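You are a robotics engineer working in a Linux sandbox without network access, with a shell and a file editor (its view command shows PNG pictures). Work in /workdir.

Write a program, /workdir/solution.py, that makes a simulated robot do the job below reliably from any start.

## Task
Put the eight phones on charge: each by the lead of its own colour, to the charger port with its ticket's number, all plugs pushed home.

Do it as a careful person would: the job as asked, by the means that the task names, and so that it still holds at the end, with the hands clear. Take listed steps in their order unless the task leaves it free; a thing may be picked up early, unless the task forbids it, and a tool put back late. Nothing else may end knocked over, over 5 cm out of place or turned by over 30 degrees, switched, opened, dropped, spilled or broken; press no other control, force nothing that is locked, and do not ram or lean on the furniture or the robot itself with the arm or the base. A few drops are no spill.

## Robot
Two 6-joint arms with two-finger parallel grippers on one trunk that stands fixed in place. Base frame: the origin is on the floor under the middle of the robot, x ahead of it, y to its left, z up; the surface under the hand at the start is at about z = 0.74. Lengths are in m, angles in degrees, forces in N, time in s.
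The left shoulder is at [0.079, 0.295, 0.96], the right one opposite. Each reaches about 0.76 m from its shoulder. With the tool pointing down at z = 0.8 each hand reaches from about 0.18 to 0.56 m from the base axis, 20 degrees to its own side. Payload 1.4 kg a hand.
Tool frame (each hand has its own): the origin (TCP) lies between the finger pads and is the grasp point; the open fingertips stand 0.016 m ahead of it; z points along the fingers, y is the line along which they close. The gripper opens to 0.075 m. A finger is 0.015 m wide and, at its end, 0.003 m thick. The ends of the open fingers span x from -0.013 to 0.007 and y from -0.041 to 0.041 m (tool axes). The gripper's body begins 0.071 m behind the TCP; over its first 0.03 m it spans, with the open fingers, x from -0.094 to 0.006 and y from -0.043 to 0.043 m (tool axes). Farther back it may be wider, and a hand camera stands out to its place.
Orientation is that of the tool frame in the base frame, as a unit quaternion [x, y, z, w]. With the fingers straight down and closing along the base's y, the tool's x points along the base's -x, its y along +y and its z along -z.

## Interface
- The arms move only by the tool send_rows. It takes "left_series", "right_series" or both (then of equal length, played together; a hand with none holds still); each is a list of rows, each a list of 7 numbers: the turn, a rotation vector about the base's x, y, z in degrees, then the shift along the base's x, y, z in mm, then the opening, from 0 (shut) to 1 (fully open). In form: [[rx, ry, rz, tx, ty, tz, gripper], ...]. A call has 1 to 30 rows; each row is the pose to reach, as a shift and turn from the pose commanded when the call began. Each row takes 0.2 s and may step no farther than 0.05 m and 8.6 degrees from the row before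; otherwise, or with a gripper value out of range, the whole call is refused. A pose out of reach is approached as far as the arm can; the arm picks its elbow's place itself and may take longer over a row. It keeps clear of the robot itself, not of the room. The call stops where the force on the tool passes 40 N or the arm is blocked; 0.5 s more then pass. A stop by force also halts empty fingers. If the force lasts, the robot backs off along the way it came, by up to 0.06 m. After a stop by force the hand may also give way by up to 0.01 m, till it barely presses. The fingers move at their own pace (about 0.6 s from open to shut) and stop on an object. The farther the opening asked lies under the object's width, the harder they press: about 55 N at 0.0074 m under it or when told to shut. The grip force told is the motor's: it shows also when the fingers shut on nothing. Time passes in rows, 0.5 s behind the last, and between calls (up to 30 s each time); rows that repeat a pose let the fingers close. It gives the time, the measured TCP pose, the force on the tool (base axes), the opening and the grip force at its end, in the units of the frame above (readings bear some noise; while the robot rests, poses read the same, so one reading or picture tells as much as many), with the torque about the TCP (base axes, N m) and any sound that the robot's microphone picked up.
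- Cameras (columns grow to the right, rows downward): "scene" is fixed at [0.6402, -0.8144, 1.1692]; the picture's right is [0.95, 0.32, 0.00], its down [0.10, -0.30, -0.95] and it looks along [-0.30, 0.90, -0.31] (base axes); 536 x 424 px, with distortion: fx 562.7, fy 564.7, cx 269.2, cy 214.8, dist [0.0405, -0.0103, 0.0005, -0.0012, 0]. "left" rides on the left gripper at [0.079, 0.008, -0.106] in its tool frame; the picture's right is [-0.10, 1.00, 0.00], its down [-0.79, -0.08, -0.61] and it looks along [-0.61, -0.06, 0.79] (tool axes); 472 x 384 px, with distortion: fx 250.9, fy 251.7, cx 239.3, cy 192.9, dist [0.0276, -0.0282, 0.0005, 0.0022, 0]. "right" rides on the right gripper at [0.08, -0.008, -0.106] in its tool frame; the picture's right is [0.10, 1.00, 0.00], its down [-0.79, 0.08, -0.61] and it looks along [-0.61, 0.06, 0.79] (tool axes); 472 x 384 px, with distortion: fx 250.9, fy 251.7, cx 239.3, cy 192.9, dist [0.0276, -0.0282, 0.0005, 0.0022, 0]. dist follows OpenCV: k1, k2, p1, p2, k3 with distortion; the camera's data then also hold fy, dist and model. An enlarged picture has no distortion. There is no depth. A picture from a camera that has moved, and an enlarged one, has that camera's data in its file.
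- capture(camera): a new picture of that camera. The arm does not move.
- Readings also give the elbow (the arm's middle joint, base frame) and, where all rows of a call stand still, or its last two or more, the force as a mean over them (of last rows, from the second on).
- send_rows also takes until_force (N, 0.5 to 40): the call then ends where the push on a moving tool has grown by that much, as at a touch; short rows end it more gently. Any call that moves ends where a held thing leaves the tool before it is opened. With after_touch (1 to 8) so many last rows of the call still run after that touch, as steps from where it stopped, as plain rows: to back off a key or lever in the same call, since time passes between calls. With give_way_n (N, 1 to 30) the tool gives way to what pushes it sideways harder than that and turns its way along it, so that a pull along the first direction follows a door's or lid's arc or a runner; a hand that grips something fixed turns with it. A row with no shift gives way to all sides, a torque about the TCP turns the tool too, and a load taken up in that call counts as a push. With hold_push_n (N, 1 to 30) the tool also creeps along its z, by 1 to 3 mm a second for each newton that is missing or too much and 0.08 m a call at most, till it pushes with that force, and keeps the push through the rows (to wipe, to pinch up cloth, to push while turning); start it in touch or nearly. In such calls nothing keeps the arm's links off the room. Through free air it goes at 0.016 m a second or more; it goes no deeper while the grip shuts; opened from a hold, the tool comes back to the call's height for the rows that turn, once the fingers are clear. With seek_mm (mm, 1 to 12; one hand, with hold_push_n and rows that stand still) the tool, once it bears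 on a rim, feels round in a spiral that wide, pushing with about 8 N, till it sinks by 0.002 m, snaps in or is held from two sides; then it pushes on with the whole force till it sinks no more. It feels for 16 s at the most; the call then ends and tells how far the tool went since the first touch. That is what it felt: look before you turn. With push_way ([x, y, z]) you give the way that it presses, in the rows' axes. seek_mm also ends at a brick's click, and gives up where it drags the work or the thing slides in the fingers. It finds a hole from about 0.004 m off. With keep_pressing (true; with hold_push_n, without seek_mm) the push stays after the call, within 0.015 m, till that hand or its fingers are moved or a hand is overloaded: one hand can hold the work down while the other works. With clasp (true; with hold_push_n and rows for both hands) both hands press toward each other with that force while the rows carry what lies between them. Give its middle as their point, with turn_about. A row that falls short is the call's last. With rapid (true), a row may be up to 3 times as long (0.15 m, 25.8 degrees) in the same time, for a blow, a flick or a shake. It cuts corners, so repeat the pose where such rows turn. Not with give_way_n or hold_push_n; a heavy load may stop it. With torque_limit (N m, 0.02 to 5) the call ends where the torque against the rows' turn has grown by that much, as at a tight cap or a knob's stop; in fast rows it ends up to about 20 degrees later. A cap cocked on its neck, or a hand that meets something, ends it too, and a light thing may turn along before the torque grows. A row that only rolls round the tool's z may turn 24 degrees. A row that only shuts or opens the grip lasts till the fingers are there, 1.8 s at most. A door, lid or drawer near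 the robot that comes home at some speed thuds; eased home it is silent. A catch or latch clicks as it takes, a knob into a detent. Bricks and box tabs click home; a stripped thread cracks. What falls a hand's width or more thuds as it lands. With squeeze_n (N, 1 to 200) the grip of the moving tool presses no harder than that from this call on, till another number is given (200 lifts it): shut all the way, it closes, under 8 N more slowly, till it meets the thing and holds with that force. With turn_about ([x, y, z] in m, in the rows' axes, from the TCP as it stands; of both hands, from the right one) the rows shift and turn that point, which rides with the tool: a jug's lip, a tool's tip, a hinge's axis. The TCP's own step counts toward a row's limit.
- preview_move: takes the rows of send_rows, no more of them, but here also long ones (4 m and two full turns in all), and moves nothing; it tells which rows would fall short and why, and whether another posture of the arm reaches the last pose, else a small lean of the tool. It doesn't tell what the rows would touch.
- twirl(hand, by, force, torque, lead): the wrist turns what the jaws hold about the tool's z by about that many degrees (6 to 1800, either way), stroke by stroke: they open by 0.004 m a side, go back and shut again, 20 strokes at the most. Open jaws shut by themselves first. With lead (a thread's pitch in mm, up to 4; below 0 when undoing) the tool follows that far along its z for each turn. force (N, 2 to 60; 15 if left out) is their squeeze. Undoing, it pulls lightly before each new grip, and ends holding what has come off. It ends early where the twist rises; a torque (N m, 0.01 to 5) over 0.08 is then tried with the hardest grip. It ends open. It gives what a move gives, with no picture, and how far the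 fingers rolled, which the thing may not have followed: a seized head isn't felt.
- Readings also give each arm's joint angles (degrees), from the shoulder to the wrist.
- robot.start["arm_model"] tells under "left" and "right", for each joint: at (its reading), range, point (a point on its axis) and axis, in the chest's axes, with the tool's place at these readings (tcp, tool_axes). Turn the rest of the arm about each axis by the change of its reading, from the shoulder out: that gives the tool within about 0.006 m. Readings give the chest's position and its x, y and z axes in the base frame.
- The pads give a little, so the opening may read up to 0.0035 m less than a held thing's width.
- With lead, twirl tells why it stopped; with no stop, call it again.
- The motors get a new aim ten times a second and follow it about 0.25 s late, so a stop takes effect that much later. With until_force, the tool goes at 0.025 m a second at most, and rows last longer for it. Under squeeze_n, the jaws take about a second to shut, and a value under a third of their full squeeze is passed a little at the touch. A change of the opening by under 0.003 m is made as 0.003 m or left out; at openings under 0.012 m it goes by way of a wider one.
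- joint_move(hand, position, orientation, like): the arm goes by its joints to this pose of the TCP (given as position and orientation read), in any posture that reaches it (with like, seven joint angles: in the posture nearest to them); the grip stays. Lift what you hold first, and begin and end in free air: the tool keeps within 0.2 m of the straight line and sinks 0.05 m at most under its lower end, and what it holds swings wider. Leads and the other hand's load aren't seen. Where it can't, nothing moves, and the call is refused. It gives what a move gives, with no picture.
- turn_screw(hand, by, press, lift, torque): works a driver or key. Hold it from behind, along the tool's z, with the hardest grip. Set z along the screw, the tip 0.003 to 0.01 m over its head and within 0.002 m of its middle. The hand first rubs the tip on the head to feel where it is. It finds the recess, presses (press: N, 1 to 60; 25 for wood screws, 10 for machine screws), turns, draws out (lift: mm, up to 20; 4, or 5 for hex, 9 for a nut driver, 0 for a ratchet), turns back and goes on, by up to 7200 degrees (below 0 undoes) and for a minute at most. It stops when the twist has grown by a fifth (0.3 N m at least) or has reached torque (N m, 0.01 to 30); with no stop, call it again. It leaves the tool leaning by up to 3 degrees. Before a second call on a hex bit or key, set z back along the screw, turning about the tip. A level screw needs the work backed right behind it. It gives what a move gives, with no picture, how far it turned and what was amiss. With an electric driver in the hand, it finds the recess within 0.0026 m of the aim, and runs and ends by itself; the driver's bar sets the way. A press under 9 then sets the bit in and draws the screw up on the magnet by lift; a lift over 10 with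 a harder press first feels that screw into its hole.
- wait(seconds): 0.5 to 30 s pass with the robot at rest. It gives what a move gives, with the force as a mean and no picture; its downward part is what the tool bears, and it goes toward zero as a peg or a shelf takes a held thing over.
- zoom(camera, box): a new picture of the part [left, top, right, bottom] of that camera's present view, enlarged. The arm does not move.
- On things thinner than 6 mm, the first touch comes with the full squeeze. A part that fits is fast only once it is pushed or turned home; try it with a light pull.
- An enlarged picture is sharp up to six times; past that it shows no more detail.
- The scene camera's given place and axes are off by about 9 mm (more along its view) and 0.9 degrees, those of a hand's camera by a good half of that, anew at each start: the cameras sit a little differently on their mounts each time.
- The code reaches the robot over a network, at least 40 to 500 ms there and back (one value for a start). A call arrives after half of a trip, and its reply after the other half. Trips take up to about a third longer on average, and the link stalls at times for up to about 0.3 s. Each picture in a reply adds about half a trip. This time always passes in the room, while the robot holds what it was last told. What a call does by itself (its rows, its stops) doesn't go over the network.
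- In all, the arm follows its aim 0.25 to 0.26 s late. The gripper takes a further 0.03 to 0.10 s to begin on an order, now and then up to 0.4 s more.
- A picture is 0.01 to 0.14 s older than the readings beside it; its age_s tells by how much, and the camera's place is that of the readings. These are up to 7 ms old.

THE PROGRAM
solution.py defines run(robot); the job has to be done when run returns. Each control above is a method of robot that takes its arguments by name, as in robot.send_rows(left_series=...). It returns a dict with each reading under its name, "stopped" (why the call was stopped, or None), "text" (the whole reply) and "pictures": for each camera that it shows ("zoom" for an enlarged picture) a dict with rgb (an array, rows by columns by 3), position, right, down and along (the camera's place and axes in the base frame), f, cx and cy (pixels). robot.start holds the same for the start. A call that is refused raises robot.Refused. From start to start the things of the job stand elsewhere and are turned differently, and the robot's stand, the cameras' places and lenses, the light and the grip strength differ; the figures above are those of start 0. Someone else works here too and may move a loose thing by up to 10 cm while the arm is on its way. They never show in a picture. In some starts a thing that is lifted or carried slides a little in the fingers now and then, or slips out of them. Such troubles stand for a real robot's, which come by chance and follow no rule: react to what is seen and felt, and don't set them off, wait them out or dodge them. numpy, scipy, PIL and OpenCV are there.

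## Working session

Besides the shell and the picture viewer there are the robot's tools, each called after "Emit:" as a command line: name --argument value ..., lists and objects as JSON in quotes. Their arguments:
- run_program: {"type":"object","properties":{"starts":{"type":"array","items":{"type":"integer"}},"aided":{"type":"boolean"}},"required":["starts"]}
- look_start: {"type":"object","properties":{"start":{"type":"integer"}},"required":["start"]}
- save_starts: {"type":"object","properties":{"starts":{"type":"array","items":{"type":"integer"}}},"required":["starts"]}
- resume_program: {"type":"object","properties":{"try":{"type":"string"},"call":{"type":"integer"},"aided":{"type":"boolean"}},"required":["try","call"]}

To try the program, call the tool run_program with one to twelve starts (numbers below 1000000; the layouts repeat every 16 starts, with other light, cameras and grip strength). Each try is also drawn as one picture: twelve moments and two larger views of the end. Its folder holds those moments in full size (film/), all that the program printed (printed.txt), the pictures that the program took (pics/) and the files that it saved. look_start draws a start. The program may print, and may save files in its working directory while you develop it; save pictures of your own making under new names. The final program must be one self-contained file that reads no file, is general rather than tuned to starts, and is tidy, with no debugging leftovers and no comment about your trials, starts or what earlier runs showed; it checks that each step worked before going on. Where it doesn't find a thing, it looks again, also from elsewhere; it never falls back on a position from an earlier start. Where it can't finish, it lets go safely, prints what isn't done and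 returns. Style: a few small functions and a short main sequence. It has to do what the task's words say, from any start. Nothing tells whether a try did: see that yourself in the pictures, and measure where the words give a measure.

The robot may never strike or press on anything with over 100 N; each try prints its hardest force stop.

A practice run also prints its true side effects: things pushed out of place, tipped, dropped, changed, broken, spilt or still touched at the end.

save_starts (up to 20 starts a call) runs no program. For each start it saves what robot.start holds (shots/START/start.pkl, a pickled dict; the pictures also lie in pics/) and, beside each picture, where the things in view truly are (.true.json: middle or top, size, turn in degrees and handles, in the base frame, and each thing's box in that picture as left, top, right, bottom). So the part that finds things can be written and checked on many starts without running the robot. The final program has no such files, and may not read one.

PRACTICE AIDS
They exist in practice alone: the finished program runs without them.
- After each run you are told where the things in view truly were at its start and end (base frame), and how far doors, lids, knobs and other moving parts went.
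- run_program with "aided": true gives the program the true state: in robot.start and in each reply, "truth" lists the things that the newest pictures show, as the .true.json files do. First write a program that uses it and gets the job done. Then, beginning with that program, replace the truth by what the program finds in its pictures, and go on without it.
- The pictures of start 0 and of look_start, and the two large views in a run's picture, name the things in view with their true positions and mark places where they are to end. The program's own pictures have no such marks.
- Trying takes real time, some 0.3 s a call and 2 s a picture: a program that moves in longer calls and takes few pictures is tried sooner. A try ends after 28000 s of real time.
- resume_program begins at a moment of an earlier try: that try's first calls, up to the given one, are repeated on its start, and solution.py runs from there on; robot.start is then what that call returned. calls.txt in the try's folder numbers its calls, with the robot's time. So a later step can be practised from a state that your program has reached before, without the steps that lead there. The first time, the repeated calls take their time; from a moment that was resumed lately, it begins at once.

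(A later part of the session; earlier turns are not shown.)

```bash
cd /workdir; sed -n 1,330p src/c_work.py
```

```text
# ---------------------------------------------------------------- getting ready

class Plug:
    """One end of a lead, and the mouth that it belongs in. Its lane is the line of the lead's port."""

    AIMS = np.array([[0, 0, 0], [0, 0, 0], [0, 0, -1], [0, 0, 0], [0, 0, 1], [0, 1, 0], [0, 0, 0], [0, -1, 0], [0, 0, -1]])

    def __init__(self, lead, shape, mouth, lane):
        self.lead, self.shape, self.mouth, self.lane, self.twin = lead, shape, mouth, lane, None
        self.place, self.home, self.in_mouth = shape.lying(-0.1, lane, 0), False, False
        self.sight, self.clutter, self.under, self.crossings = None, None, set(), np.zeros((8, 0))
        self.tries, self.moves, self.presses, self.bend, self.aims = 0, 0, 0, 0.0, cycle(self.AIMS * 0.0012)

    def __str__(self):
        return f"the {'charger' if self.shape is WIDE else 'phone'} end of the lead for phone {self.lead + 1} from the left"

    @property
    def loose(self):
        return not (self.home or self.in_mouth)

    def lined_up(self, depth, up=0.0):
        """Its pose in line with its mouth, with the body's front at a depth."""
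        return pose(shift=self.mouth + X * depth + Z * up)

    def middle(self, place=None):
        return carry(self.place if place is None else place, -X * self.shape.length / 2)


def take_turn(arm, arms):
    """Let go of what is held, and send the other arm out of the way."""
    for other in arms:
        other.let_go()
        if other is not arm and not other.parked:
            other.move(other.base() @ hand_pose([0.27, other.sign * 0.5, 0.97], 20 * DEG))
        other.parked = other is not arm


def look_from(arms, tip, pitch):
    """Take a picture with shut fingers at a place, by the arm on that side."""
    arm = arms[0] if carry(inverse(arms[0].base()), tip)[1] > 0 else arms[1]
    take_turn(arm, arms)
    arm.opening = 0
    while arm.solve(hand_pose(tip, pitch)) is None and pitch < 40 * DEG:
        pitch += 2 * DEG
    arm.move(hand_pose(tip, pitch))
    return arm, arm.look()


def get_ready(arms):
    """Find the rack with both arms, read it, and list the plugs by their ports from the left."""
    for arm in arms:
        take_turn(arm, arms)
        arm.find_rack()
        for y in (0.12, 0.16, 0.08, 0.2):
            arm.move(hand_pose([-0.17, arm.sign * y, 0.07], 10 * DEG))
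            if arm.find_fingers():
                break
        else:
            raise Trouble("the fingers weren't seen")
        arm.look()
    colours, ports = read_rack(arms)
    arms[0].colours = arms[1].colours = np.vstack([colours, np.ones(3)])
    plugs = []
    for lead in ports.argsort():
        port = MARKS["port"][ports[lead]]
        wide, slim = Plug(lead, WIDE, port, port[1]), Plug(lead, SLIM, MARKS["socket"][lead], port[1])
        wide.twin, slim.twin = slim, wide
        plugs += [wide, slim]
    for y in (-0.25, -0.03, 0.19):
        arms[0].robot.tag = 'over'  #D
        survey(arms, plugs, OUTLOOKS[0], y)
    return plugs


# ---------------------------------------------------------------- finding plugs

# Where the fingertips are held to look over the table: ahead of the robot, aside from the plug, their height and lean.
OUTLOOKS = [(0.292, 0.03, 0.24, 2.5), (0.32, -0.04, 0.16, 13), (0.292, -0.13, 0.24, 2.5), (0.29, 0.13, 0.19, -3),
            (0.41, 0.03, 0.16, 8), (0.292, 0.3, 0.24, 2.5), (0.292, -0.3, 0.24, 2.5)]
CORD = 0.27
TABLE_SPOTS = grid(np.array([-0.14, 0, 0.002]), X * 0.001, Y * 0.001, 130, 400)
REST_SPOTS = TABLE_SPOTS[70:731:10, 100:211:10].reshape(-1, 3)


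def plug_mask(view, masks, plug, near):
    """Where a plug's colour shows: filled in under crossing cords, and without its seated twin."""
    mask, size = masks[plug.lead], view.pixel_size(near)
    others = cv2.dilate(masks.sum(0) - mask, disc(5)).clip(0, 1)
    mask = np.maximum(mask, others * cv2.morphologyEx(mask, cv2.MORPH_CLOSE, disc(min(int(0.011 / size), 70) | 1)))
    if not plug.twin.loose:
        parts = [view.project(carry(plug.twin.place, part)) for part in (plug.twin.shape.body, plug.twin.shape.boot)]
        mask = mask * (1 - cv2.dilate(paint(mask.shape, *parts), disc(min(int(0.002 / size), 20) + 3 | 1)))
    return mask


def note_layers(view, masks, plugs):
    """Note for some plugs which other leads lie across theirs, away from the ports."""
    cords, passing = {}, {}
    for plug in {plug.lead: plug for plug in plugs}.values():
        span = sum(np.linalg.norm(TABLE_SPOTS - end.middle(), axis=2) for end in (plug, plug.twin))
        cord = np.uint8((view.flatten(TABLE_SPOTS, masks[plug.lead]) > 0.5) & (span < CORD + 0.03))
        cord = cv2.morphologyEx(cord, cv2.MORPH_OPEN, disc(3))
        by_port = (TABLE_SPOTS[..., 0] > -0.09) & (np.abs(TABLE_SPOTS[..., 1] - plug.lane) < 0.015)
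        cords[plug.lead], passing[plug.lead] = cord * ~(by_port & plug.twin.home), bridged(cord)
    for plug in plugs:
        plug.under = {lead for lead in cords
                      if np.sum(cords[lead] * passing[plug.lead]) > np.sum(cords[plug.lead] * passing[lead]) + 8}


def survey(arms, plugs, outlook, y):
    """Look over the table, and note where the loose plugs lie. Gives the arm, its picture and the masks."""
    ahead, aside, height, pitch = outlook
    distance, y = -arms[0].base()[0, 3], np.clip(y + aside, -0.33, 0.33)
    arm, _ = look_from(arms, [ahead - distance, y, height], (pitch + 100 * (distance - 0.468)) * DEG)
    view = arm.zoom([ahead - distance + 0.03, y, 0], height / 0.14)
    mat = view.project(REST_SPOTS[None])
    arm.colours[-1] = np.median(view.sample(mat)[view.holds(mat, 1)], axis=0) / arm.white
    masks = colour_masks(view, arm.white, arm.colours)
    near = [plug for plug in plugs if plug.loose and abs(plug.middle()[1] - y) < 0.18]
    for plug in {plug.lead: plug for plug in near}.values():
        ends = {end.shape: end for end in (plug, plug.twin) if end.loose}
        for score, shape, place in likely_plugs(view, plug_mask(view, masks, plug, plug.middle()), list(ends))[::-1]:
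            if score > 0.62:
                ends[shape].place = place
    note_layers(view, masks, near)
    return arm, view, masks


def note_clutter(view, masks, plug):
    """Note how full the table is, leaving out what would move with a plug."""
    layers = np.array([view.flatten(TABLE_SPOTS, mask) for mask in masks])
    layers[plug.lead] *= np.linalg.norm(TABLE_SPOTS - carry(plug.place, -X * 0.04), axis=2) > 0.06
    if plug.twin.loose:
        layers[plug.lead] += np.linalg.norm(TABLE_SPOTS - plug.twin.middle(), axis=2) < 0.011
    plug.clutter = cv2.blur(np.maximum(layers.max(0), 0.1 * ~view.holds(view.project(TABLE_SPOTS))), (45, 33))


def see_closely(arm, plug, near, yaws, earlier=()):
    """From an enlarged picture: a loose plug's pose, the share of its outline seen, the sight, and whether
    it is crowded. If it doesn't lie flat, an earlier sight from elsewhere tells how it stands."""
    shape, middle = plug.shape, plug.middle(near)
    view = arm.zoom(middle, min(np.linalg.norm(arm.camera()[:3, 3] - middle) / 0.046, 5))
    masks, eye = colour_masks(view, arm.white, arm.colours), view.place[:3, 3]
    sight = view, plug_mask(view, masks, plug, middle)
    _, start = best_match(*sight, shape, eye + (middle - eye) * (eye[2] - 0.0045) / (eye[2] - middle[2]), yaws)
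    place, share = fit_lying(sight, shape, start)
    if share < (0.85 if np.linalg.norm(plug.middle(place) - middle) < 0.006 else 0.95):
        sights = [*earlier, sight]
        starts = [place, near] + (raised_poses(sights, shape, middle) if earlier else [])
        raised, fuller = best_fit(sights, shape, starts, np.r_[[12 * DEG] * 3, 0.006, 0.005, 0.005])
        flat = fit_plug(sights, shape, place, np.r_[[DEG] * 3, [0.0005] * 3])[1]
        if fuller > max(flat + 0.08, 0.6) and plug.middle(raised)[2] > 0.003:
            place, share = raised, fuller
    beside = [carry(place, grid(np.array([-0.017, side * (shape.width / 2 + 0.006), -0.002]), X * 0.0005, Y * 0.0005, 16, 8))
              for side in (-1, 1)]
    spine = carry(place, np.outer(np.arange(60) * 0.001, -X))[None] + Z * 0.005
    plug.crossings = np.array([view.flatten(spine, mask)[0] for mask in masks])
    note_plug(plug, place); say('  see', arm.robot.tag, round(share, 2), sixv(gap(np.eye(4), place)), 'moved', mm(plug.middle(place) - middle))  #D
    return place, share, sight, max(view.flatten(spots, masks.sum(0)).mean() for spots in beside) > 0.1


def search(arms, plug, plugs):
    """Look over the table for a plug, first where it is thought to lie. Doubtful finds are enlarged."""
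    guess, best, plug.crossings = plug.middle(), 0.0, np.zeros((8, 0))
    for outlook in OUTLOOKS:
        arms[0].robot.tag = 'table'  #D
        arm, view, masks = survey(arms, plugs, outlook, guess[1])
        mask = plug_mask(view, masks, plug, guess)
        found = likely_plugs(view, mask, [end.shape for end in (plug, plug.twin) if end.loose])
        for score, _, place in [find for find in found if find[1] is plug.shape][:3]:
            note_plug(plug, place); say(' search', round(float(score), 2), sixv(gap(np.eye(4), place))); arm.robot.tag = 'check'  #D
            sight = view, mask
            if score < 0.8 or plug.tries:
                place, score, sight, _ = see_closely(arm, plug, place, ALL_ROUND)
            if score > best:
                best, chosen, plug.place, plug.sight = score, place, place, sight
                note_clutter(view, masks, plug)
            if best > 0.6:
                return
    if best < 0.4:
        plug.place = plug.shape.lying(-0.1, plug.lane, 0)
        raise Trouble("it wasn't found")
    plug.place = chosen


def leans_well(held, slack):
    """Whether the fingers lean against a plug about as in the direct grip."""
    return abs(np.arcsin(held[2, 0]) - 33.5 * DEG) < slack


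def see_held(arm, plug, grasped):
    """Find how a plug sits in the hand, and check that it still sits well."""
    tool = arm.true_pose()
    view = arm.zoom(carry(tool @ grasped, -X * 0.008), 5)
    sights = [(view, plug_mask(view, colour_masks(view, arm.white, arm.colours), plug, tool[:3, 3]))]
    doubt = np.r_[DEG, 5 * DEG, 0.7 * DEG, 0.003, 0.0005, 0.0015]
    place, share = fit_plug(sights, plug.shape, tool @ grasped, doubt, tool)
    if share < 0.7:
        slips = [pose(shift=X * slide) for slide in (-0.006, 0.006)] + [pose(Y * tilt, -Z * tilt * 0.015) for tilt in (-0.25, 0.25)]
        place, share = best_fit(sights, plug.shape, [tool @ grasped @ slip for slip in slips] + [place], doubt, tool)
    note_plug(plug, place); say('  held', round(share, 2), sixv(gap(tool @ grasped, place)), 'tip', mm(carry(inverse(place) @ tool, TIP)))  #D
    held = inverse(tool) @ place
    if share < 0.45 or arm.reading("width") < 0.008 or not leans_well(held, 14 * DEG) or not -0.028 < carry(inverse(held), TIP)[0] < -0.0125:
        raise Trouble("it sits badly in the fingers")
    return held


def see_seated(view, masks, plug):
    """Note whether a plug is home, or sits badly in its mouth, or isn't there."""
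    mask = plug_mask(view, masks, plug, plug.mouth)
    starts = [plug.lined_up(-0.001), plug.lined_up(-0.005)] + [plug.lined_up(-0.002) @ pose(Z * yaw * DEG) for yaw in (-12, 12)]
    fits = [fit_plug([(view, mask)], plug.shape, start, np.r_[DEG, DEG, 4 * DEG, 0.003, 0.001, 0.0002]) for start in starts]
    place, share = max(fits, key=lambda fit: fit[1] + 0.1 * (fit is fits[0]))
    body = paint(mask.shape, view.project(carry(place, plug.shape.body))) > 0
    there = mask[body].mean() > 0.35 and np.maximum(mask, masks.sum(0))[body].mean() > 0.7
    # A taut cord may draw a latched plug a little aside, so one that was pressed again gets more slack.
    straight = place[0, 3] - plug.mouth[0] > -0.0016 - 0.0007 * plug.presses and abs(heading(place)) < (7 + 8 * plug.presses) * DEG
    plug.home = there and (straight if share > 0.6 else plug.home)
    plug.in_mouth = there and not plug.home
    note_plug(plug, place); say(' inspect', NAMES[plug.lead], 'W' if plug.shape is WIDE else 's', round(share, 2), 'home' if plug.home else 'LOOSE' if there else 'MISSING', sixv(gap(plug.lined_up(0), place)))  #D
    if there:
        plug.place = place


def inspect(arms, plugs):
    """Look at the mouths of some plugs from above."""
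    for slot in range(0, 8, 2):
        near = [plug for plug in plugs if abs(plug.mouth[1] - ROW[slot] + 0.055) < SPACING]
        if near:
            arms[0].robot.tag = 'inspect'  #D
            arm, _ = look_from(arms, [-0.035, ROW[slot] - 0.055, 0.13], 15 * DEG)
        for plug in near:
            view = arm.zoom(plug.middle(plug.lined_up(0)), 4.5)
            see_seated(view, colour_masks(view, arm.white, arm.colours), plug)


# ---------------------------------------------------------------- the order of work

def shuts_in(plug, other, y, margin=0.0):
    """Whether a plug's cord, once it is home, would fence in another plug that lies at y near the rack.

    From a port the cord runs straight out; to a phone it hangs in a loop that swings past the socket."""
    if plug.shape is SLIM:
        along = (y - plug.lane) * np.sign(plug.mouth[1] - plug.lane)
        return (other is not plug.twin) & (along > -0.015 - margin) & (along < abs(plug.mouth[1] - plug.lane) + 0.035 + margin)
    if other is plug.twin:
        return np.abs(y - plug.lane) < 0.028 + margin
    return (y - plug.lane) * np.sign(other.lane - plug.lane) < 0.022 + margin


def fenced_in(plug, plugs):
    """The plugs that this one would fence in, of leads that are still loose at both ends."""
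    return [other for other in plugs if other is not plug and other.loose and other.twin.loose
            and shuts_in(plug, other, other.middle()[1])]


def to_clear(plug, plugs):
    """The plugs to draw back from the rack before this one goes home."""
    return [other for other in fenced_in(plug, plugs) if plug.loose and other.middle()[0] > -0.095 and other.moves < 2]


def burden(plug, plugs):
    """How much speaks against putting a plug home now."""
    others = [other for other in plugs if other.lead != plug.lead and not other.home]
    covered, in_way = any(other.lead in plug.under for other in others), len(to_clear(plug, others))
    if plug.shape is WIDE:
        crosses = any(other.twin.home and (other.lane - plug.lane) * (other.lane - plug.middle()[1]) < 0 for other in others)
        hindrance = 0.1 + 0.5 * (len(fenced_in(plug, others)) + in_way) + 1.5 * (covered + crosses)
    else:
        ports = sum(other.shape is WIDE and shuts_in(plug, other, other.lane, 0.025) for other in others)
        beneath = sum(other.twin.home and shuts_in(plug, other, other.middle()[1]) for other in others)
        hindrance = 0.8 + 5 * ports + 4 * covered + in_way + 0.15 * beneath + 0.01 * plug.lane
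    return plug.loose * hindrance + 0.3 * plug.tries


def next_step(plugs):
    """The plug to take next, and the one to put home: the same, unless the first is in its way."""
    due = [plug for plug in plugs if not plug.home and plug.tries < 16 and (plug.shape is WIDE or plug.twin.home)]
    if not due:
        return None, None
    goal = min(due, key=lambda plug: burden(plug, plugs))
    PLAN[:] = [name(goal), round(float(burden(goal, plugs)), 1)]  #D
    return (to_clear(goal, plugs) + [goal])[0], goal


# ---------------------------------------------------------------- taking and laying a plug

# A grip: how far the fingers lean forward, whether the hand is turned about, and how far behind the
# front of the plug's body they take it. For plugging in they have to lean about as in the direct one,
# against the plug; the other grips serve to lay it where it can be taken so.
Grip = namedtuple("Grip", "pitch turn behind")
DIRECT = Grip(30 * DEG, 0.0, 0.019)
FORWARD = [DIRECT] + [Grip(pitch * DEG, 0.0, 0.018) for pitch in (20, 10, 0)]
BY_CORD = [Grip(30 * DEG, 0.0, 0.042), Grip(30 * DEG, 0.0, 0.055)]
BACKWARD = [Grip(pitch * DEG, np.pi, 0.008) for pitch in (0, 15, 30)]


def grip_pose(place, grip, height):
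    """The hand over a plug, with its fingertips at a height."""
    return hand_pose(np.r_[carry(place, -X * grip.behind)[:2], height], grip.pitch, heading(place) + grip.turn)


def underside(plug, grip):
    """How high a plug's underside is where a grip takes it."""
    half = np.abs(plug.place[2, 1:3]) @ [plug.shape.width, plug.shape.height] / 2
    return max(carry(plug.place, -X * grip.behind)[2] - half, 0.0)


def reaches(arm, place, grip):
    """Whether an arm can take or lay a plug there, with its camera off the rack and off the robot."""
    if grip.pitch > 19 * DEG and abs(wrapped(heading(place) + grip.turn)) > 105 * DEG:
        return False
    joints = arm.solve(grip_pose(place, grip, 0))
    return (joints is not None and (arm.chain(joints)[0] @ arm.mount)[0, 3] > 0.2
            and arm.solve(grip_pose(place, grip, 0.1)) is not None)


def opening_for(plug, grip, crowded):
    return 0.014 if grip in BY_CORD else plug.shape.width + (0.007 if crowded else 0.012)


def in_the_way(tool, opening, plugs):
    """How many points of the rack and of seated plugs lie where the open fingers would be."""
    edges = [np.array([x, 0, z]) + np.outer(np.arange(-66, 67), Y * 0.005) for x, z in ((0, 0.038), (0.044, 0.064))]
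    seated = [carry(plug.place, np.vstack([plug.shape.body, plug.shape.boot])) for plug in plugs if plug.home]
    ahead, aside, up = (TIP - carry(inverse(tool), np.vstack(edges + seated))).T
    front = np.interp(up, [0, 0.043, 0.065], [0.01, 0.043, 0.09])
    return np.sum((up > -0.002) & (ahead > -0.002) & (ahead < front) & (np.abs(aside) < opening / 2 + 0.005 + 0.12 * up))
```

```bash
cd /workdir; sed -n 330,660p src/c_work.py
```

```text
    return np.sum((up > -0.002) & (ahead > -0.002) & (ahead < front) & (np.abs(aside) < opening / 2 + 0.005 + 0.12 * up))


def pinches(plug, grip, plugs):
    """Whether another loose lead lies across a plug where a grip would take it."""
    middle = round(grip.behind * 1000 - 4 * np.cos(grip.turn))
    return any(plug.crossings[other.lead, middle - 9:middle + 9].sum() > 2 for other in plugs if other.loose and other.lead != plug.lead)


def choose_grip(arms, plug, goal, plugs):
    """The best arm and grip to take a plug as it lies. Steeper fingers suit one that stands on its nose,
    and reach farther back with one that is to be drawn away."""
    side = carry(inverse(arms[0].base()), (plug.place[:3, 3] + plug.mouth) / 2)[1]
    arms = sorted(arms, key=lambda arm: (not reaches(arm, plug.lined_up(0.005), DIRECT), -arm.sign * side))
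    wanted = 33 * DEG + np.arcsin(plug.place[2, 0]) if plug is goal else 11 * DEG
    forward = sorted(FORWARD, key=lambda grip: abs(grip.pitch - wanted))
    grips = [DIRECT] if plug.in_mouth else forward[:1] + BY_CORD * (plug.tries % 4 < 3) + forward[1:] + BACKWARD
    options = []
    for grip, arm in product(grips, arms):
        if reaches(arm, plug.place, grip):
            count = in_the_way(grip_pose(plug.place, grip, underside(plug, grip)), opening_for(plug, grip, True), plugs)
            count += 0.5 * (plug.tries % 3 < 2 and pinches(plug, grip, plugs))
            if not count:
                return arm, grip
            options.append((count, arm, grip))
    if not options:
        raise Trouble("it lies out of reach")
    return min(options, key=lambda option: option[0])[1:]


def refresh(arm, plug):
    """See from close by how a loose plug lies now. Gives its pose, the share seen and whether it is crowded."""
    arm.look()
    if plug.in_mouth:
        return plug.place, 1.0, True
    yaws = heading(plug.place) + np.r_[-20:21:5, 170:191:10] * DEG
    place, share, _, crowded = see_closely(arm, plug, plug.place, yaws, [plug.sight])
    return place, share, crowded


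def approach(arms, plug, goal, plugs):
    """Hover over a plug with shut fingers, and once more if it turns out to need another grip."""
    arm, grip = choose_grip(arms, plug, goal, plugs)
    for again in (True, False):
        say(' grip', arm.side, round(grip.pitch / DEG), round(grip.turn / DEG), grip.behind)  #D
        if plug is not goal and resting_place(arm, arms, plug, grip, goal, plugs) is None:
            plug.moves += 1
            raise Trouble("there is no room for it")
        take_turn(arm, arms)
        arm.opening = 0
        hover = plug.middle()[2] + 0.016 + max(grip.behind, DIRECT.behind) / 2
        arm.move(grip_pose(plug.place, grip, 0.1), grip_pose(plug.place, grip, hover))
        arm.robot.tag = 'hover'  #D
        place, share, crowded = refresh(arm, plug)
        if share < 0.38:
            raise Trouble("it has moved")
        plug.place = place
        if not again or (arm, grip) == choose_grip(arms, plug, goal, plugs):
            return arm, grip, crowded
        arm, grip = choose_grip(arms, plug, goal, plugs)


def shut_on(arm, plug, grip, height):
    """Shut the fingers round a plug at a height, and give its pose in the hand."""
    arm.move(grip_pose(plug.place, grip, height), speed=0.008, rest=2)
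    say('  down', sixv(gap(grip_pose(plug.place, grip, height), arm.true_pose())), mm(height))  #D
    arm.set_opening(0)
    say('  width', arm.reading("width"), arm.reading("grip_force"))  #D
    held = inverse(arm.true_pose()) @ plug.place
    return pose(Y * np.arctan2(-held[2, 0], held[0, 0]), held[:3, 3] * [1, 0, 1])


def grasp(arm, plug, grip, crowded, plugs):
    """Take a plug, and give its pose in the hand.

    The fingers come down shut and open just over it, so that cords in the air are kept out from between them."""
    def over():
        return grip_pose(plug.place, grip, carry(plug.place, plug.shape.body)[:, 2].max() + 0.004)
    tight = in_the_way(grip_pose(plug.place, grip, underside(plug, grip)), opening_for(plug, grip, False), plugs) > 0
    crowded = tight or crowded != (plug.tries % 3 == 2)
    arm.move(over(), speed=0.012)
    arm.set_opening(opening_for(plug, grip, crowded))
    arm.robot.tag = 'low'  #D
    place, share, _ = refresh(arm, plug)
    if share > 0.6 and place[:3, 0] @ plug.place[:3, 0] > 0 and np.linalg.norm(gap(plug.place, place)[3:]) > 0.002:
        plug.place = place
        arm.move(over(), speed=0.008)
    height = underside(plug, grip) + (0.0035 if crowded and grip not in BY_CORD and plug.loose else 0.0008)
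    held = shut_on(arm, plug, grip, height)
    if arm.reading("width") < 0.0004 and plug.loose and height > 0.002:
        arm.set_opening(opening_for(plug, grip, False))
        held = shut_on(arm, plug, grip, 0.0008)
    return held


def holds(arm, width):
    return abs(arm.reading("width") + 0.0013 - width) < 0.0014


def unfit_spots(plug, goal, plugs):
    """How much speaks against each spot: too far for a plug or its cord, across a seated lead, or in the goal's way."""
    start, (x, y, _) = plug.middle(), REST_SPOTS.T
    unfit = 10 * np.maximum(np.linalg.norm(REST_SPOTS - start, axis=1) - 0.1, 0)
    unfit += plug.twin.home * (np.linalg.norm(REST_SPOTS - plug.twin.mouth, axis=1) > 0.23)
    for other in plugs:
        if other.lead != plug.lead and other.shape is WIDE and other.home and other.twin.loose:
            unfit += 0.5 * ((y - other.lane) * np.sign(start[1] - other.lane) < 0.015)
        if plug is not goal and other is not plug and other.lead == goal.lead and other.loose:
            unfit += shuts_in(other, plug, y, 0.012) & (x > -0.105)
    return unfit


def resting_costs(arm, plug, yaw, bend, pitch):
    """What it takes to lay a plug at each spot, turned to a yaw by a bend. Cheap spots are empty,
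    near, easy on its cord, and far enough ahead for fingers with a lean."""
    start = plug.middle()
    paths = start[:2] + (REST_SPOTS[:, None, :2] - start[:2]) * np.array([[0.35], [0.7], [1], [1]]) - TABLE_SPOTS[0, 0, :2]
    clutter = cv2.remap(plug.clutter, np.float32(paths * 1000), None, cv2.INTER_LINEAR).mean(1)
    arc = 0.1 * np.array([np.sinc(bend / np.pi) - 1, np.sin(bend / 2) * np.sinc(bend / np.pi / 2), 0])
    easy = carry(pose(Z * heading(plug.place), plug.place[:3, 3]), arc - X * 0.038) + carry(pose(Z * yaw), X * 0.025)
    cramped = carry(inverse(arm.base()), REST_SPOTS)[:, 0] - (0.078 + 0.1 * pitch) * np.cos(yaw) < 0.212
    opened = 20 * DEG * np.sign(start[1] - plug.twin.middle()[1])
    return (clutter + np.linalg.norm((REST_SPOTS - easy)[:, :2], axis=1) + cramped
            + 0.03 * abs(yaw - opened) + 0.02 * abs(bend) + 0.1 * (bend * plug.bend > 1))


def resting_place(arm, arms, plug, grip, goal, plugs):
    """The best pose to lay a plug down in, and the turn to it. The goal must be easy to take from there;
    any other plug is turned only a little, and has None unless it can be got out of the goal's way."""
    unfit, options = unfit_spots(plug, goal, plugs), []
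    for yaw in [wrapped(heading(plug.place))] + list(np.arange(-90, 91, 15) * DEG) * (grip not in BY_CORD):
        bend = wrapped(yaw + grip.turn) - wrapped(heading(plug.place) + grip.turn)
        costs = unfit + resting_costs(arm, plug, yaw, bend, (DIRECT if plug is goal else grip).pitch)
        options += [(costs[n], plug.shape.lying(*REST_SPOTS[n, :2], yaw) @ pose(shift=X * plug.shape.length / 2), bend)
                    for n in costs.argsort()[:8] if plug is goal or (unfit[n] < 0.2 and abs(bend) < 30 * DEG)]
    fit = [other for other in arms if reaches(other, plug.lined_up(0.005), DIRECT)]
    for _, place, bend in sorted(options, key=lambda option: option[0]):
        if (not in_the_way(grip_pose(place, grip, 0), 0.03, plugs) and reaches(arm, place, grip)
                and (plug is not goal or any(reaches(other, place, DIRECT) for other in fit))):
            return place, bend
    return None


def tipped_over(arm, plug, place, grip):
    """The hand rolled so far that a plug held on its edge falls flat, with the wrist clear of the rack."""
    for roll in 43 * DEG * (-1) ** (plug.tries + plug.moves) * np.array([1, -1]):
        tool = shifted(place @ pose(X * roll) @ inverse(place) @ grip_pose(place, grip, 0.002), Z * 0.006)
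        if carry(tool, -Z * 0.25)[0] < -0.08 and arm.solve(tool) is not None:
            return [tool]
    return []


def put_down(arm, arms, plug, grip, goal, plugs):
    """Move a held plug to a free spot. It is kept low, so that its cord can't wind round another."""
    place, bend = resting_place(arm, arms, plug, grip, goal, plugs) or (plug.place, 0.0)
    tool = arm.true_pose()
    tip = carry(tool, TIP)
    height = max(tip[2] + 0.002, 0.011 * (grip not in BY_CORD))
    over = grip_pose(place, grip, height)
    way = [hand_pose(np.r_[tip[:2] + (carry(over, TIP) - tip)[:2] * part, height], grip.pitch,
                     hand_yaw(tool) + (hand_yaw(over) - hand_yaw(tool)) * part) for part in (0.15, 0.5, 1)]
    last = tipped_over(arm, plug, place, grip) if grip not in BY_CORD and holds(arm, plug.shape.height) else []
    say(' putdown', sixv(gap(np.eye(4), place)), len(last))  #D
    arm.move(*way, *(last or [grip_pose(place, grip, 0.002)]), speed=0.012, rest=2)
    plug.place, plug.bend = place, bend


# ---------------------------------------------------------------- plugging in

STIFFNESS = np.array([250, 370, 350, 17, 13, 10])  # Of the joints, in N m per radian.


def bring(arm, plug, held):
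    """Carry a held plug over the other leads to the front of its mouth. The ports lie too low to pass
    over loops, so the way to them leads along their lanes."""
    start, far = arm.true_pose() @ held, -plug.shape.tongue - 0.035
    clear = shifted(start, start[:3, 0] * -0.012 + Z * 0.008)
    lane = plug.lined_up(np.clip(clear[0, 3], -0.1, far) if plug.shape is WIDE else far, 0.03)
    way = [clear, shifted(clear, Z * (lane[2, 3] - clear[2, 3])), lane, plug.lined_up(far, 0.02), plug.lined_up(far)]
    arm.move(*[place @ inverse(held) for place in way], speed=0.018)


def line_up(arm, plug, held, aside):
    """Bring the tongue right in front of its mouth, looking on the way."""
    arm.robot.tag = 'near'  #D
    for depth in (-0.012, -0.003):
        arm.move(shifted(plug.lined_up(depth - plug.shape.tongue), aside) @ inverse(held), speed=0.01)
        arm.look()
        say('  near', sixv(gap(plug.lined_up(0), arm.true_pose() @ held)))  #D


def lean(arm, aim, place, held, force):
    """Hold a plug at a place and push it along with a force, by bending the soft joints that much.

    Gives the pose now commanded, which the next call takes as its aim."""
    joints = arm.reach(place @ inverse(held))
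    tool, axes, points = arm.chain(joints)
    front = tool @ held
    goal = arm.chain(joints + (np.cross(front[:3, 3] - points, front[:3, 0] * force) * axes).sum(1) / STIFFNESS)[0]
    arm.play([aim] + line(aim, goal, 0.008, 2 * DEG) + [goal] * 2)
    return goal


def push(arm, plug, held, aside):
    """Push ever harder till the plug snaps home, and ease off again. Gives whether it is home.

    One that was seen all but home was latched already, so no snap is to be heard from it."""
    aim, seen_at = arm.chain(arm.joints)[0], plug.place[0, 3] - plug.mouth[0] if plug.in_mouth else -1.0
    arm.heard.discard("snap")
    try:
        for force in (0, 2, 5, 9, 13, 17, 20, 22, 24, 26):
            depth = max(np.interp(force, [0, 6, 20], [-plug.shape.tongue - 0.001, -0.0065, -0.003]), seen_at)
            aim = lean(arm, aim, shifted(plug.lined_up(depth), aside), held, force)
            miss, felt = (arm.true_pose() @ held)[:3, 3] - plug.mouth, arm.base()[:3, :3] @ arm.reading("mean force")
            say('  push', force, mm(miss), felt.round(1).tolist(), "snap" in arm.heard)  #D
            if "snap" in arm.heard or (np.abs(miss) > [0.02, 0.006, 0.009]).any():
                break
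            aside = aside + felt * [0, 0.0005, 0.0002] * (force > 2)
    except Trouble:
        aim = arm.chain(arm.joints)[0]
    plug.presses = (plug.presses + 1) * ("snap" not in arm.heard and seen_at > -0.003)
    plug.home = "snap" in arm.heard or plug.presses > 0
    plug.in_mouth, plug.place = not plug.home, plug.lined_up(0 if plug.home else -0.005)
    lean(arm, aim, plug.place, held, 0)
    return plug.home


def insert(arm, plug, grasped):
    """Put a held plug home. If it misses, draw back and try again, with the aim varied a little."""
    held = grasped
    if plug.loose:
        arm.robot.tag = 'shut'  #D
        bring(arm, plug, see_held(arm, plug, grasped))
    for _ in range(3):
        aside = next(plug.aims) * plug.loose
        if plug.loose:
            arm.robot.tag = 'far'  #D
            arm.look()
            held = see_held(arm, plug, grasped)
            line_up(arm, plug, held, aside)
        if push(arm, plug, held, aside):
            return
        arm.move(plug.lined_up(-plug.shape.tongue - 0.03) @ inverse(held), speed=0.008, rest=3)
        say('  pulled', mm((arm.true_pose() @ held)[:3, 3] - plug.mouth), arm.reading('force'))  #D
        plug.in_mouth = False


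def handle(arms, plug, goal, plugs):
    """Take a plug and put it home. If it isn't to go in, or won't as it is held, lay it down anew."""
    arm, grip, crowded = approach(arms, plug, goal, plugs)
    held = grasp(arm, plug, grip, crowded, plugs)
    try:
        if plug is goal and grip in FORWARD and holds(arm, plug.shape.width) and reaches(arm, plug.lined_up(0.005), DIRECT):
            if plug.loose and not leans_well(held, 9.5 * DEG):
                # The fingers take their lean round the resting plug, so that its cord can't draw it away.
                put_down(arm, arms, plug, grip, goal, plugs)
                arm.set_opening(plug.shape.width + 0.003)
                held, grip = shut_on(arm, plug, DIRECT, 0.0008), DIRECT
            insert(arm, plug, held)
    finally:
        if plug.loose and not arm.opening and (grip in BY_CORD or arm.reading("width") > 0.005):
            put_down(arm, arms, plug, grip, goal, plugs)


def work_through(arms, plugs):
    """Put plugs home till all are, or till one is heard to pop out. Each step is planned anew
    after a look at the plug that it would take."""
    looked_at = []
    while not any("pop" in arm.heard for arm in arms):
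        plug, goal = next_step(plugs)
        if plug is None:
            return
        try:
            if plug not in looked_at:
                looked_at.append(plug)
                if len(looked_at) == 1: checkpoint(arms[0].robot, 'next', plugs=plugs)  #D
                say('PLUG', NAMES[plug.lead], 'wide' if plug.shape is WIDE else 'slim', plug.tries, 't', arms[0].robot.t, plug is not goal, *PLAN)  #D
                if plug.in_mouth:
                    inspect(arms, [plug])
                if plug.loose:
                    search(arms, plug, plugs)
                continue
            if plug is not looked_at[-1]: say('BACK', name(plug), plug is not goal)  #D
            handle(arms, plug, goal, plugs)
        except Trouble:
            say(' TROUBLE', sys.exc_info()[1])  #D
            pass
        looked_at = []
        plug.moves += plug is not goal
        plug.tries += plug is goal and not plug.home
        for other in plugs:
            other.moves *= not plug.home


def retry(step, *arguments):
    """Do a step, and begin it anew if it doesn't work."""
    for _ in range(2):
        with suppress(Trouble):
            return step(*arguments)
    return step(*arguments)


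def charge_all(arms, plugs):
    """Put all plugs home, look them over, and redo any that aren't."""
    for _ in range(12):
        work_through(arms, plugs)
        for arm in arms:
            arm.heard.clear()
        retry(inspect, arms, [plug for plug in plugs if not plug.loose])
        if next_step(plugs)[0] is None:
            return


def run(robot):
    arms = [Arm(robot, side) for side in ("left", "right")]
    robot.arms = arms  #D
    try:
        plugs = retry(get_ready, arms)
        note_colours(arms)  #D
        charge_all(arms, plugs)
        for plug in plugs:
            if not plug.home:
                print(f"Not done: {plug} isn't home.")
        last_looks(arms, plugs)  #D
    except Trouble as trouble:
        print(f"Not done: the work had to stop ({trouble}).")
    with suppress(Trouble):
        retry(take_turn, None, arms)
```

```bash
cd /workdir; cat src/dbg.py src/x7.py mk.sh ed.py summ.py off.py t9.py t8.py
```

```text
# ---- development only
import pickle, sys, time
LOG = []
class Spy:
    def __init__(s, robot):
        s.r = robot; s.start = robot.start; s.Refused = robot.Refused; s.n = 0; s.arms = []; s.truth = None; s.tag = ''; s.t = 0
    def __getattr__(s, name):
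        def call(**kw):
            o = getattr(s.r, name)(**kw); s.n += 1
            if o.get('truth'): s.truth = o['truth']
            s.t = o.get('time_s', s.t)
            if name in ('capture', 'zoom'):
                a = [a for a in s.arms if a.side == kw['camera']]
                p = dict(list(o['pictures'].values())[0], n=s.n, tag=s.tag, side=kw['camera'], box=kw.get('box'), truth=o.get('truth'))
                if a: p.update(place=a[0].camera(), tool=a[0].true_pose(), state=a[0].state.copy(), cov=a[0].cov.astype(np.float32), joints=a[0].joints, base=a[0].base(), width=a[0].opening)
                p['rgb'] = cv2.imencode('.png', p['rgb'])[1]
                p.pop('cov', None); p.pop('truth', None); LOG.append(p)
                if 'heard' in o['text']: say('   [%d] pic' % s.n, [l for l in o['text'].split('\n') if 'heard' in l])
            else:
                extra = [l for l in o['text'].split('\n') if not l.startswith(('left_', 'right_', 'chest', 'time_s', 'left joints', 'right joints', 'stops so far'))]
                if extra and extra != ['heard: snap']: say('   [%d]' % s.n, extra)
            return o
        return call
def mm(v): return np.round(np.array(v) * 1000, 1).tolist()
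def dg(v): return np.round(np.array(v) / DEG, 1).tolist()
def sixv(v): return f'{dg(v[:3])} {mm(v[3:])}'
NOTES = []
def say(*a): NOTES.append(' '.join(str(x) for x in a))
def dump():
    pickle.dump(LOG, open('log.pkl', 'wb')); open('notes.txt', 'w').write('\n'.join(NOTES) + '\n')
def guarded(main):
    def run(robot):
        import traceback
        try: main(Spy(robot))
        except Exception as e: say(traceback.format_exc()); print('EXC', repr(e)[:200])
        dump()
    return run
def checkpoint(robot, name, **things):
    keep = [(a.robot, a.lens, a.reply) for a in robot.arms]
    for a in robot.arms:
        a.robot = None; a.lens = dict(a.lens, rgb=np.zeros(a.lens['rgb'].shape[:2] + (0,), np.uint8)); a.reply = {k: v for k, v in a.reply.items() if k not in ('pictures', 'truth', 'arm_model')}
    SAVED[robot.n] = (name, pack(dict(things, arms=robot.arms)))
    for a, k in zip(robot.arms, keep): a.robot, a.lens, a.reply = k
    open('notes.txt', 'w').write('\n'.join(NOTES) + '\n')
    pickle.dump(SAVED, open('saved.pkl', 'wb')); say('== checkpoint', robot.n, name)
SAVED = {}
def pack(x, seen=None):
    seen = set() if seen is None else seen
    if isinstance(x, cycle): return '@cycle'
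    if isinstance(x, Shape): return ('@shape', x is WIDE)
    if isinstance(x, (list, tuple)): return type(x)(pack(v, seen) for v in x)
    if isinstance(x, dict): return {k: None if k in ('sight', 'clutter') else pack(v, seen) for k, v in x.items()}
    if isinstance(x, np.ndarray) and x.size > 5000: return x.astype(np.float16)
    if isinstance(x, View): return None
    if type(x).__name__ in globals() and hasattr(x, '__dict__'):
        if id(x) in seen: return ('@obj', type(x).__name__, id(x), None)
        seen.add(id(x)); return ('@obj', type(x).__name__, id(x), pack(x.__dict__, seen))
    return x
def unpack(x, seen):
    if isinstance(x, str) and x == '@cycle': return cycle(Plug.AIMS * 0.0012)
    if isinstance(x, tuple) and x and isinstance(x[0], str) and x[0] == '@shape': return WIDE if x[1] else SLIM
    if isinstance(x, tuple) and x and isinstance(x[0], str) and x[0] == '@obj':
        if x[2] not in seen:
            o = seen[x[2]] = object.__new__(globals()[x[1]]); o.__dict__.update(unpack(x[3], seen))
        return seen[x[2]]
    if isinstance(x, (list, tuple)): return type(x)(unpack(v, seen) for v in x)
    if isinstance(x, dict): return {unpack(k, seen): unpack(v, seen) for k, v in x.items()}
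    if isinstance(x, np.ndarray) and x.dtype == np.float16: return x.astype(float)
    if isinstance(x, set): return {unpack(v, seen) for v in x}
    return x
RESUME = None
def restore(robot):
    import base64, zlib
    n, things = pickle.loads(zlib.decompress(base64.b64decode(RESUME))); things = unpack(things, {})
    robot.n = n; robot.arms = things['arms']
    for a in robot.arms: a.robot = robot
    return things
NAMES = 'red yellow blue white green pink orange purple'.split()
PLAN = []
def name(p): return NAMES[p.lead][:3] + ('W' if p.shape is WIDE else 'S')
def note_plug(plug, place):
    if place is not None: LOG[-1].update(lead=plug.lead, plug=place, wide=plug.shape is WIDE)
def overview(arms):
    arms[0].robot.tag = 'over'
    for y in (0.17, -0.17): look_from(arms, [-0.168, y, 0.18], 15 * DEG)
def note_colours(arms):
    LOG.append(dict(tag='colours',n=-1,colours=arms[0].colours,white={a.side:a.white for a in arms},side=None,rgb=cv2.imencode('.png',np.zeros((2,2,3),np.uint8))[1]))
def last_looks(arms, plugs):
    arms[0].robot.tag='end'
    for y in (0.15,-0.15): look_from(arms,[-0.14,y,0.17],20*DEG)
    print('tries',sum(p.tries for p in plugs),'moves',sum(p.moves for p in plugs))
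def resumed(robot):
    S=restore(robot); arms,plugs=S['arms'],S['plugs']; note_colours(arms)
    charge_all(arms,plugs); print('not done:',[name(p) for p in plugs if not p.home]); last_looks(arms,plugs); take_turn(None,arms)
run=guarded(lambda robot, real=run: (resumed if RESUME else real)(robot))
#!/bin/sh
cat src/a_core.py src/b_plugs.py $(ls src/c_*.py 2>/dev/null) src/dbg.py "$@" > solution.py && python3 -c "import solution"
def sub(path, old, new):
    s=open(path).read(); assert s.count(old)==1,(path,old,s.count(old)); open(path,'w').write(s.replace(old,new))
def fn(path, name, new, cls=False):
    """replace a top-level function by new text"""
    import re
    s=open(path).read(); m=re.search(r'^(def|class) '+name+r'\b.*?(?=^\n\n\S|\Z)',s,re.S|re.M); assert m,name
    open(path,'w').write(s[:m.start()]+new.strip('\n')+'\n'+s[m.end():])
A,B,C='src/a_core.py','src/b_plugs.py','src/c_work.py'
import sys,re
full='-f' in sys.argv
for r in [a for a in sys.argv[1:] if a!='-f']:
    print('##',r); cur=[]; out=[]; ins=[]; push=None
    def flush():
        global cur
        if cur: out.append(' '.join(cur))
        cur=[]
    for l in open(f'runs/{r}/notes.txt'):
        w=l.split()
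        if not w: continue
        if w[0]!='push' and push: cur.append(push); push=None
        if w[0]!='inspect' and ins and w[0][0]!='[': flush(); out.append('INSPECT '+' '.join(ins)); ins=[]
        if w[0]=='==': ck=w[2]
        elif w[0]=='PLUG':
            nm=w[1][:3]+w[2][0].upper()
            if len(w)>6: nm=(f'{nm}>{w[7]}' if w[6]=='True' else nm)+(f':{w[8]}' if float(w[8])>0.15 else '')
            flush(); cur=[f'[{ck}]',nm]
        elif w[0]=='search': cur.append('S'+w[1][1:])
        elif w[0]=='see':
            mv=eval(l[l.index('moved')+6:]); d=(mv[0]**2+mv[1]**2)**.5
            cur.append(w[1][0].upper()+w[2].lstrip('0')+(f'~{d:.0f}' if d>(2 if w[1]=='low' else 5) else '')+(f'^{mv[2]:.0f}' if abs(mv[2])>2 else ''))
        elif w[0]=='grip': cur+= [] if w[2:]==['30','0','0.019'] else ['G'+'/'.join(w[2:])]
        elif w[0]=='width': cur.append('w'+str(round(float(w[1])*1000,1)))
        elif w[0]=='held': cur.append('h'+w[1].lstrip('0'))
        elif w[0]=='push': push='P'+w[1]+('!' if w[-1]=='True' else l[l.index('['):l.index(']')+1].replace(' ',''))
        elif w[0]=='inspect':
            v=re.findall(r'\[.*?\]',l); a,b=eval(v[0]),eval(v[1])
            ins.append(f"{b[0]}" if w[4]=='home' and float(w[3])>0.5 else f"<{w[1][:3]}{w[2]} {w[4]} {w[3]} d{b[0]} y{a[2]}>")
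        elif w[0]=='down':
            b=eval(re.findall(r'\[.*?\]',l)[1])
            if max(map(abs,b))>2.5: cur.append('dn'+str(b).replace(' ',''))
        elif w[0] in('near','pulled'): pass
        elif w[0]=='putdown': v=re.findall(r'\[.*?\]',l); b=eval(v[1]); cur.append(f'PUT({b[0]:.0f},{b[1]:.0f},{eval(v[0])[2]:.0f},r{w[-1]})')
        elif 'out of reach, approached' in l: cur.append(w[0]+'short')
        else: cur.append('<'+re.sub(r'TROUBLE |\(\w+ hand\)|; the comm.*','',l.strip())[:80]+'>')
    if push: cur.append(push)
    flush()
    if ins: out.append('INSPECT '+' '.join(ins))
    plain=re.compile(r'^\[\d+\] [\w:.]+( S[.\d]+)( C[.\d]+)? H[.\d]+(~\d+)? L[.\d]+(~\d)? w[.\d]+ h[.\d]+ h[.\d]+ P\d+!$')
    line=''
    for c in out:
        if not full and plain.match(c): line+=' '+c.split()[1]
        elif not full and re.match(r'^\[\d+\] \S+ S[.\d]+$',c): line+=' ('+c.split()[1]+')'
        elif not full and 'COVERED' in c and len(c.split())==4: line+=' '+c.split()[1]+'<'+c.split()[3][:3]
        else:
            print((line+' ' if line else '')+c); line=''
    if line: print(line)
import pickle,sys,numpy as np,cv2
exec(open('src/a_core.py').read()); exec(open('src/b_plugs.py').read()); exec(open('src/c_work.py').read()); exec(open('src/dbg.py').read())
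class R: pass
def load(run):
    L=pickle.load(open(f'runs/{run}/log.pkl','rb'))
    for p in L: p['rgb']=cv2.imdecode(p['rgb'],1)
    return L
def fake(s):
    r=R(); r.start=pickle.load(open(f'shots/{s%16}/start.pkl','rb')); return r
def pnp(v):
    for reach,kinds in ((0.015,['label']),(0.005,MARKS),(0.002,MARKS),(0.002,MARKS)):
        m=[(p,find_mark(v,k,p,reach)) for k in kinds for p in MARKS[k]]
        m=[(p,x) for p,x in m if x is not None]
        if len(m)<2: continue
        P,U=map(np.array,zip(*m)); T0=v.place
        s,c=refine(np.zeros(6),np.diag([.05,.05,.05,.02,.02,.02])**2,lambda s:(v.project(P,T0@pose(s[:3],s[3:]))-U).ravel()/0.2)
        v.place=T0@pose(s[:3],s[3:])
    return (P,U,c) if len(m)>=2 else None
def colours_of(L):
    c=[p for p in L if p['tag']=='colours'][0]; return c['colours'],c['white']
def draw(im,v,shape,P,col=(0,255,255),sc=1):
    for part in (shape.body,shape.boot):
        h=cv2.convexHull(np.round(((v.project(carry(P,part))+.5)*sc-.5)*16).astype(np.int32)); cv2.polylines(im,[h],True,col,1,cv2.LINE_AA,4)
def bgr(p,sc=1): return cv2.resize(p['rgb'][...,::-1].copy(),None,fx=sc,fy=sc,interpolation=cv2.INTER_CUBIC)
def sheet(ims,cols,out='v/a.png'):
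    H=max(i.shape[0] for i in ims);W=max(i.shape[1] for i in ims)
    ims=[cv2.copyMakeBorder(i,0,H-i.shape[0],0,W-i.shape[1],0) for i in ims]
    while len(ims)%cols: ims.append(ims[0]*0)
    cv2.imwrite(out,np.vstack([np.hstack(ims[i:i+cols]) for i in range(0,len(ims),cols)]))
def show(run,tags,cols=4,crop=None,sc=1,sel=slice(None)):
    ims=[]
    for p in load(run):
        if p['tag'] in tags and ('lead' in p or p['side']=='scene'):
            im=bgr(p)
            if 'lead' in p: draw(im,View(p,p['place']),WIDE if p['wide'] else SLIM,p['plug']); im=im[::-1,::-1].copy()
            if crop: im=im[crop[1]:crop[3],crop[0]:crop[2]].copy()
            if sc!=1: im=cv2.resize(im,None,fx=sc,fy=sc,interpolation=cv2.INTER_AREA if sc<1 else cv2.INTER_CUBIC)
            cv2.putText(im,f"{p['n']} {p['tag']}",(3,12),0,.45,(0,255,255)); ims.append(im)
    sheet(ims[sel],cols)
def tables(runs,sel=slice(None),tag='table',cols=4,sc=1,crop=(0,130,472,384),only=None):
    ims=[]
    for r in runs:
        P=[p for p in load(r) if p['tag']==tag and 'n' in p and (only is None or only(p))][sel]
        for p in P:
            im=bgr(p,sc)
            if 'lead' in p: draw(im,View(p,p['place']),WIDE if p['wide'] else SLIM,p['plug'],(255,255,0),sc)
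            im=im[::-1,::-1][int(crop[1]*sc):int(crop[3]*sc),int(crop[0]*sc):int(crop[2]*sc)].copy()
            cv2.putText(im,f"{r[:3]}/{r[9:]} {p['n']} {NAMES[p['lead']] if 'lead' in p else ''}",(3,12),0,.45,(0,255,255)); ims.append(im)
    sheet(ims,cols)
def pics(items,cols=5,sc=0.8,crop=None):
    ims=[];cache={}
    for r,ns in items:
        L=cache.setdefault(r,load(r))
        for p in L:
            if p.get('n') in ns:
                im=bgr(p,sc)
                if 'lead' in p: draw(im,View(p,p['place']),WIDE if p['wide'] else SLIM,p['plug'],(255,255,0),sc)
                if p['side']!='scene': im=im[::-1,::-1].copy()
                if crop: im=im[int(crop[1]*sc):int(crop[3]*sc),int(crop[0]*sc):int(crop[2]*sc)].copy()
                cv2.putText(im,f"{r[:3]}/{r[9:]} {p['n']} {p['tag']}",(3,12),0,.45,(0,255,255)); ims.append(im)
    sheet(ims,cols)
def zooms(r,tags,lo,hi): return [p['n'] for p in load(r) if p['tag'] in tags and p.get('box') and lo<=p['n']<hi]
def topdown(r,lo=0,hi=9999,cols=4,step=1,half=230,ns=None,sc=1):
    ims=[];last=-99
    for p in load(r):
        if p['tag'] in('table','over','end') and not p.get('box') and lo<=p['n']<hi and (p['n']>last+6 or p['tag']!='table') and (ns is None or p['n'] in ns):
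            last=p['n']; v=View(p,p['place']); g=grid(np.array([-0.085,v.place[1,3],0.003]),-Y*0.001/sc,-X*0.001/sc,int(half*sc),int(110*sc))
            im=v.flatten(g)[...,::-1]; im=(im*min(255/np.percentile(im,99),2)).clip(0,255).astype(np.uint8).copy()
            cv2.putText(im,f"{r[9:]} {p['n']} y{v.place[1,3]*1000:.0f}",(3,im.shape[0]-5),0,.45,(0,255,255)); ims.append(im)
    sheet(ims[::step],cols)
def tabs(r,lo=0,hi=9999,cols=4,sc=0.75,step=1,tags=('table','over','end')):
    ns=[p['n'] for p in load(r) if p['tag'] in tags and (p.get('box') or p['tag']=='end') and lo<=p['n']<hi][::step]
    pics([(r,ns)],cols=cols,sc=sc)
from off import *
import glob
def overhead(place, lead, sights):
    plane = grid(carry(place, -X*0.04)*[1,1,0]+Z*0.04, -place[:3,0]*[1,1,0]*0.001, Z*0.001, 55, 36)
    filled = np.min([[v.flatten(plane, m) for m in masks] for v, masks in sights], axis=0); filled[lead]=0
    return filled
for r in sys.argv[1:]:
    L=load(r); C,W=colours_of(L); out=[]; surv=None; cap=None; notes=open(f'runs/{r}/notes.txt').read()
    import re; pops=[int(x) for x in re.findall(r'\[(\d+)\][^\n]*pop',notes)]
    survs={}
    for p in L:
        if p['tag']=='table' and 'lead' in p: survs[p['lead'],p['wide']]=p
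        if p['tag']=='hover' and not p.get('box'): cap=p
        if p['tag']=='hover' and p.get('box') and 'lead' in p and (p['lead'],p['wide']) in survs:
            s=survs[p['lead'],p['wide']]; vs=View(s,s['place']); vh=View(cap,p['place'])
            f=overhead(p['plug'],p['lead'],[(vs,colour_masks(vs,W[s['side']],C)),(vh,colour_masks(vh,W[p['side']],C))])
            items=[]
            for l in range(8):
                n,lab,st,cen=cv2.connectedComponentsWithStats(np.uint8(f[l]>0.5))
                items+=[f"{NAMES[l][:2]}({c[0]-15:.0f},{c[1]+4:.0f})a{a[4]}" for a,c in zip(st[1:],cen[1:]) if a[4]>3]
            if items: out.append(f"{p['n']}{NAMES[p['lead']][:3]}{'W' if p['wide'] else 'S'}{'POP' if any(0<q-p['n']<20 for q in pops) else ''}:"+','.join(items))
    print(r[-2:],' | '.join(out[:16]))
# dry run of planning / resting places on the surveyed layouts
from off import *
from t import mkplugs
import off,time
for r in ['018_start38','018_start39','018_start33','018_start41']:
    L=load(r); C,W=colours_of(L); plugs=mkplugs(); rb=fake(int(r[-2:])); arms=[Arm(rb,s) for s in ('left','right')]
    for a in arms:
        p=[p for p in L if p['side']==a.side][-1]; a.state=p['state']; a.white=W[a.side]; a.colours=C
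    for p in [p for p in L if p['tag']=='over' and p.get('box')]:
        v=View(p,p['place']); a=arms[p['side']=='right']; a.zoom=lambda *k: v
        off.look_from=lambda *k:(a,None)
        _,_,masks=survey(arms,plugs,OUTLOOKS[0],v.place[1,3]-0.03)
        for q in plugs:
            if abs(q.middle()[1]-v.place[1,3])<0.14: note_clutter(v,masks,q)
    out=[]
    for k in range(40):
        plug,goal=next_step(plugs)
        if plug is None: break
        arm,grip=choose_grip(arms,plug,goal,plugs)
        if plug is goal:
            out.append(name(plug)+('' if grip==DIRECT else f'/G{grip.pitch/DEG:.0f},{grip.behind}'))
            if grip!=DIRECT: rp=resting_place(arm,arms,plug,grip,goal,plugs); out.append(str(rp and mm(rp[0][:2,3])))
            plug.home=True; plug.place=plug.lined_up(0)
            for o in plugs: o.moves=0; o.under=o.under-{plug.lead} if plug.shape is SLIM else o.under
        else:
            t=time.time(); rp=resting_place(arm,arms,plug,grip,goal,plugs); plug.moves+=1+(rp is None)
            out.append(f"{name(plug)}>{name(goal)}{mm(plug.middle()[:2])}G{grip.pitch/DEG:.0f}->{rp and (mm(plug.middle(rp[0])[:2]),round(rp[1]/DEG))}")
            if rp: plug.place=rp[0]
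    print(r,' '.join(out))
```

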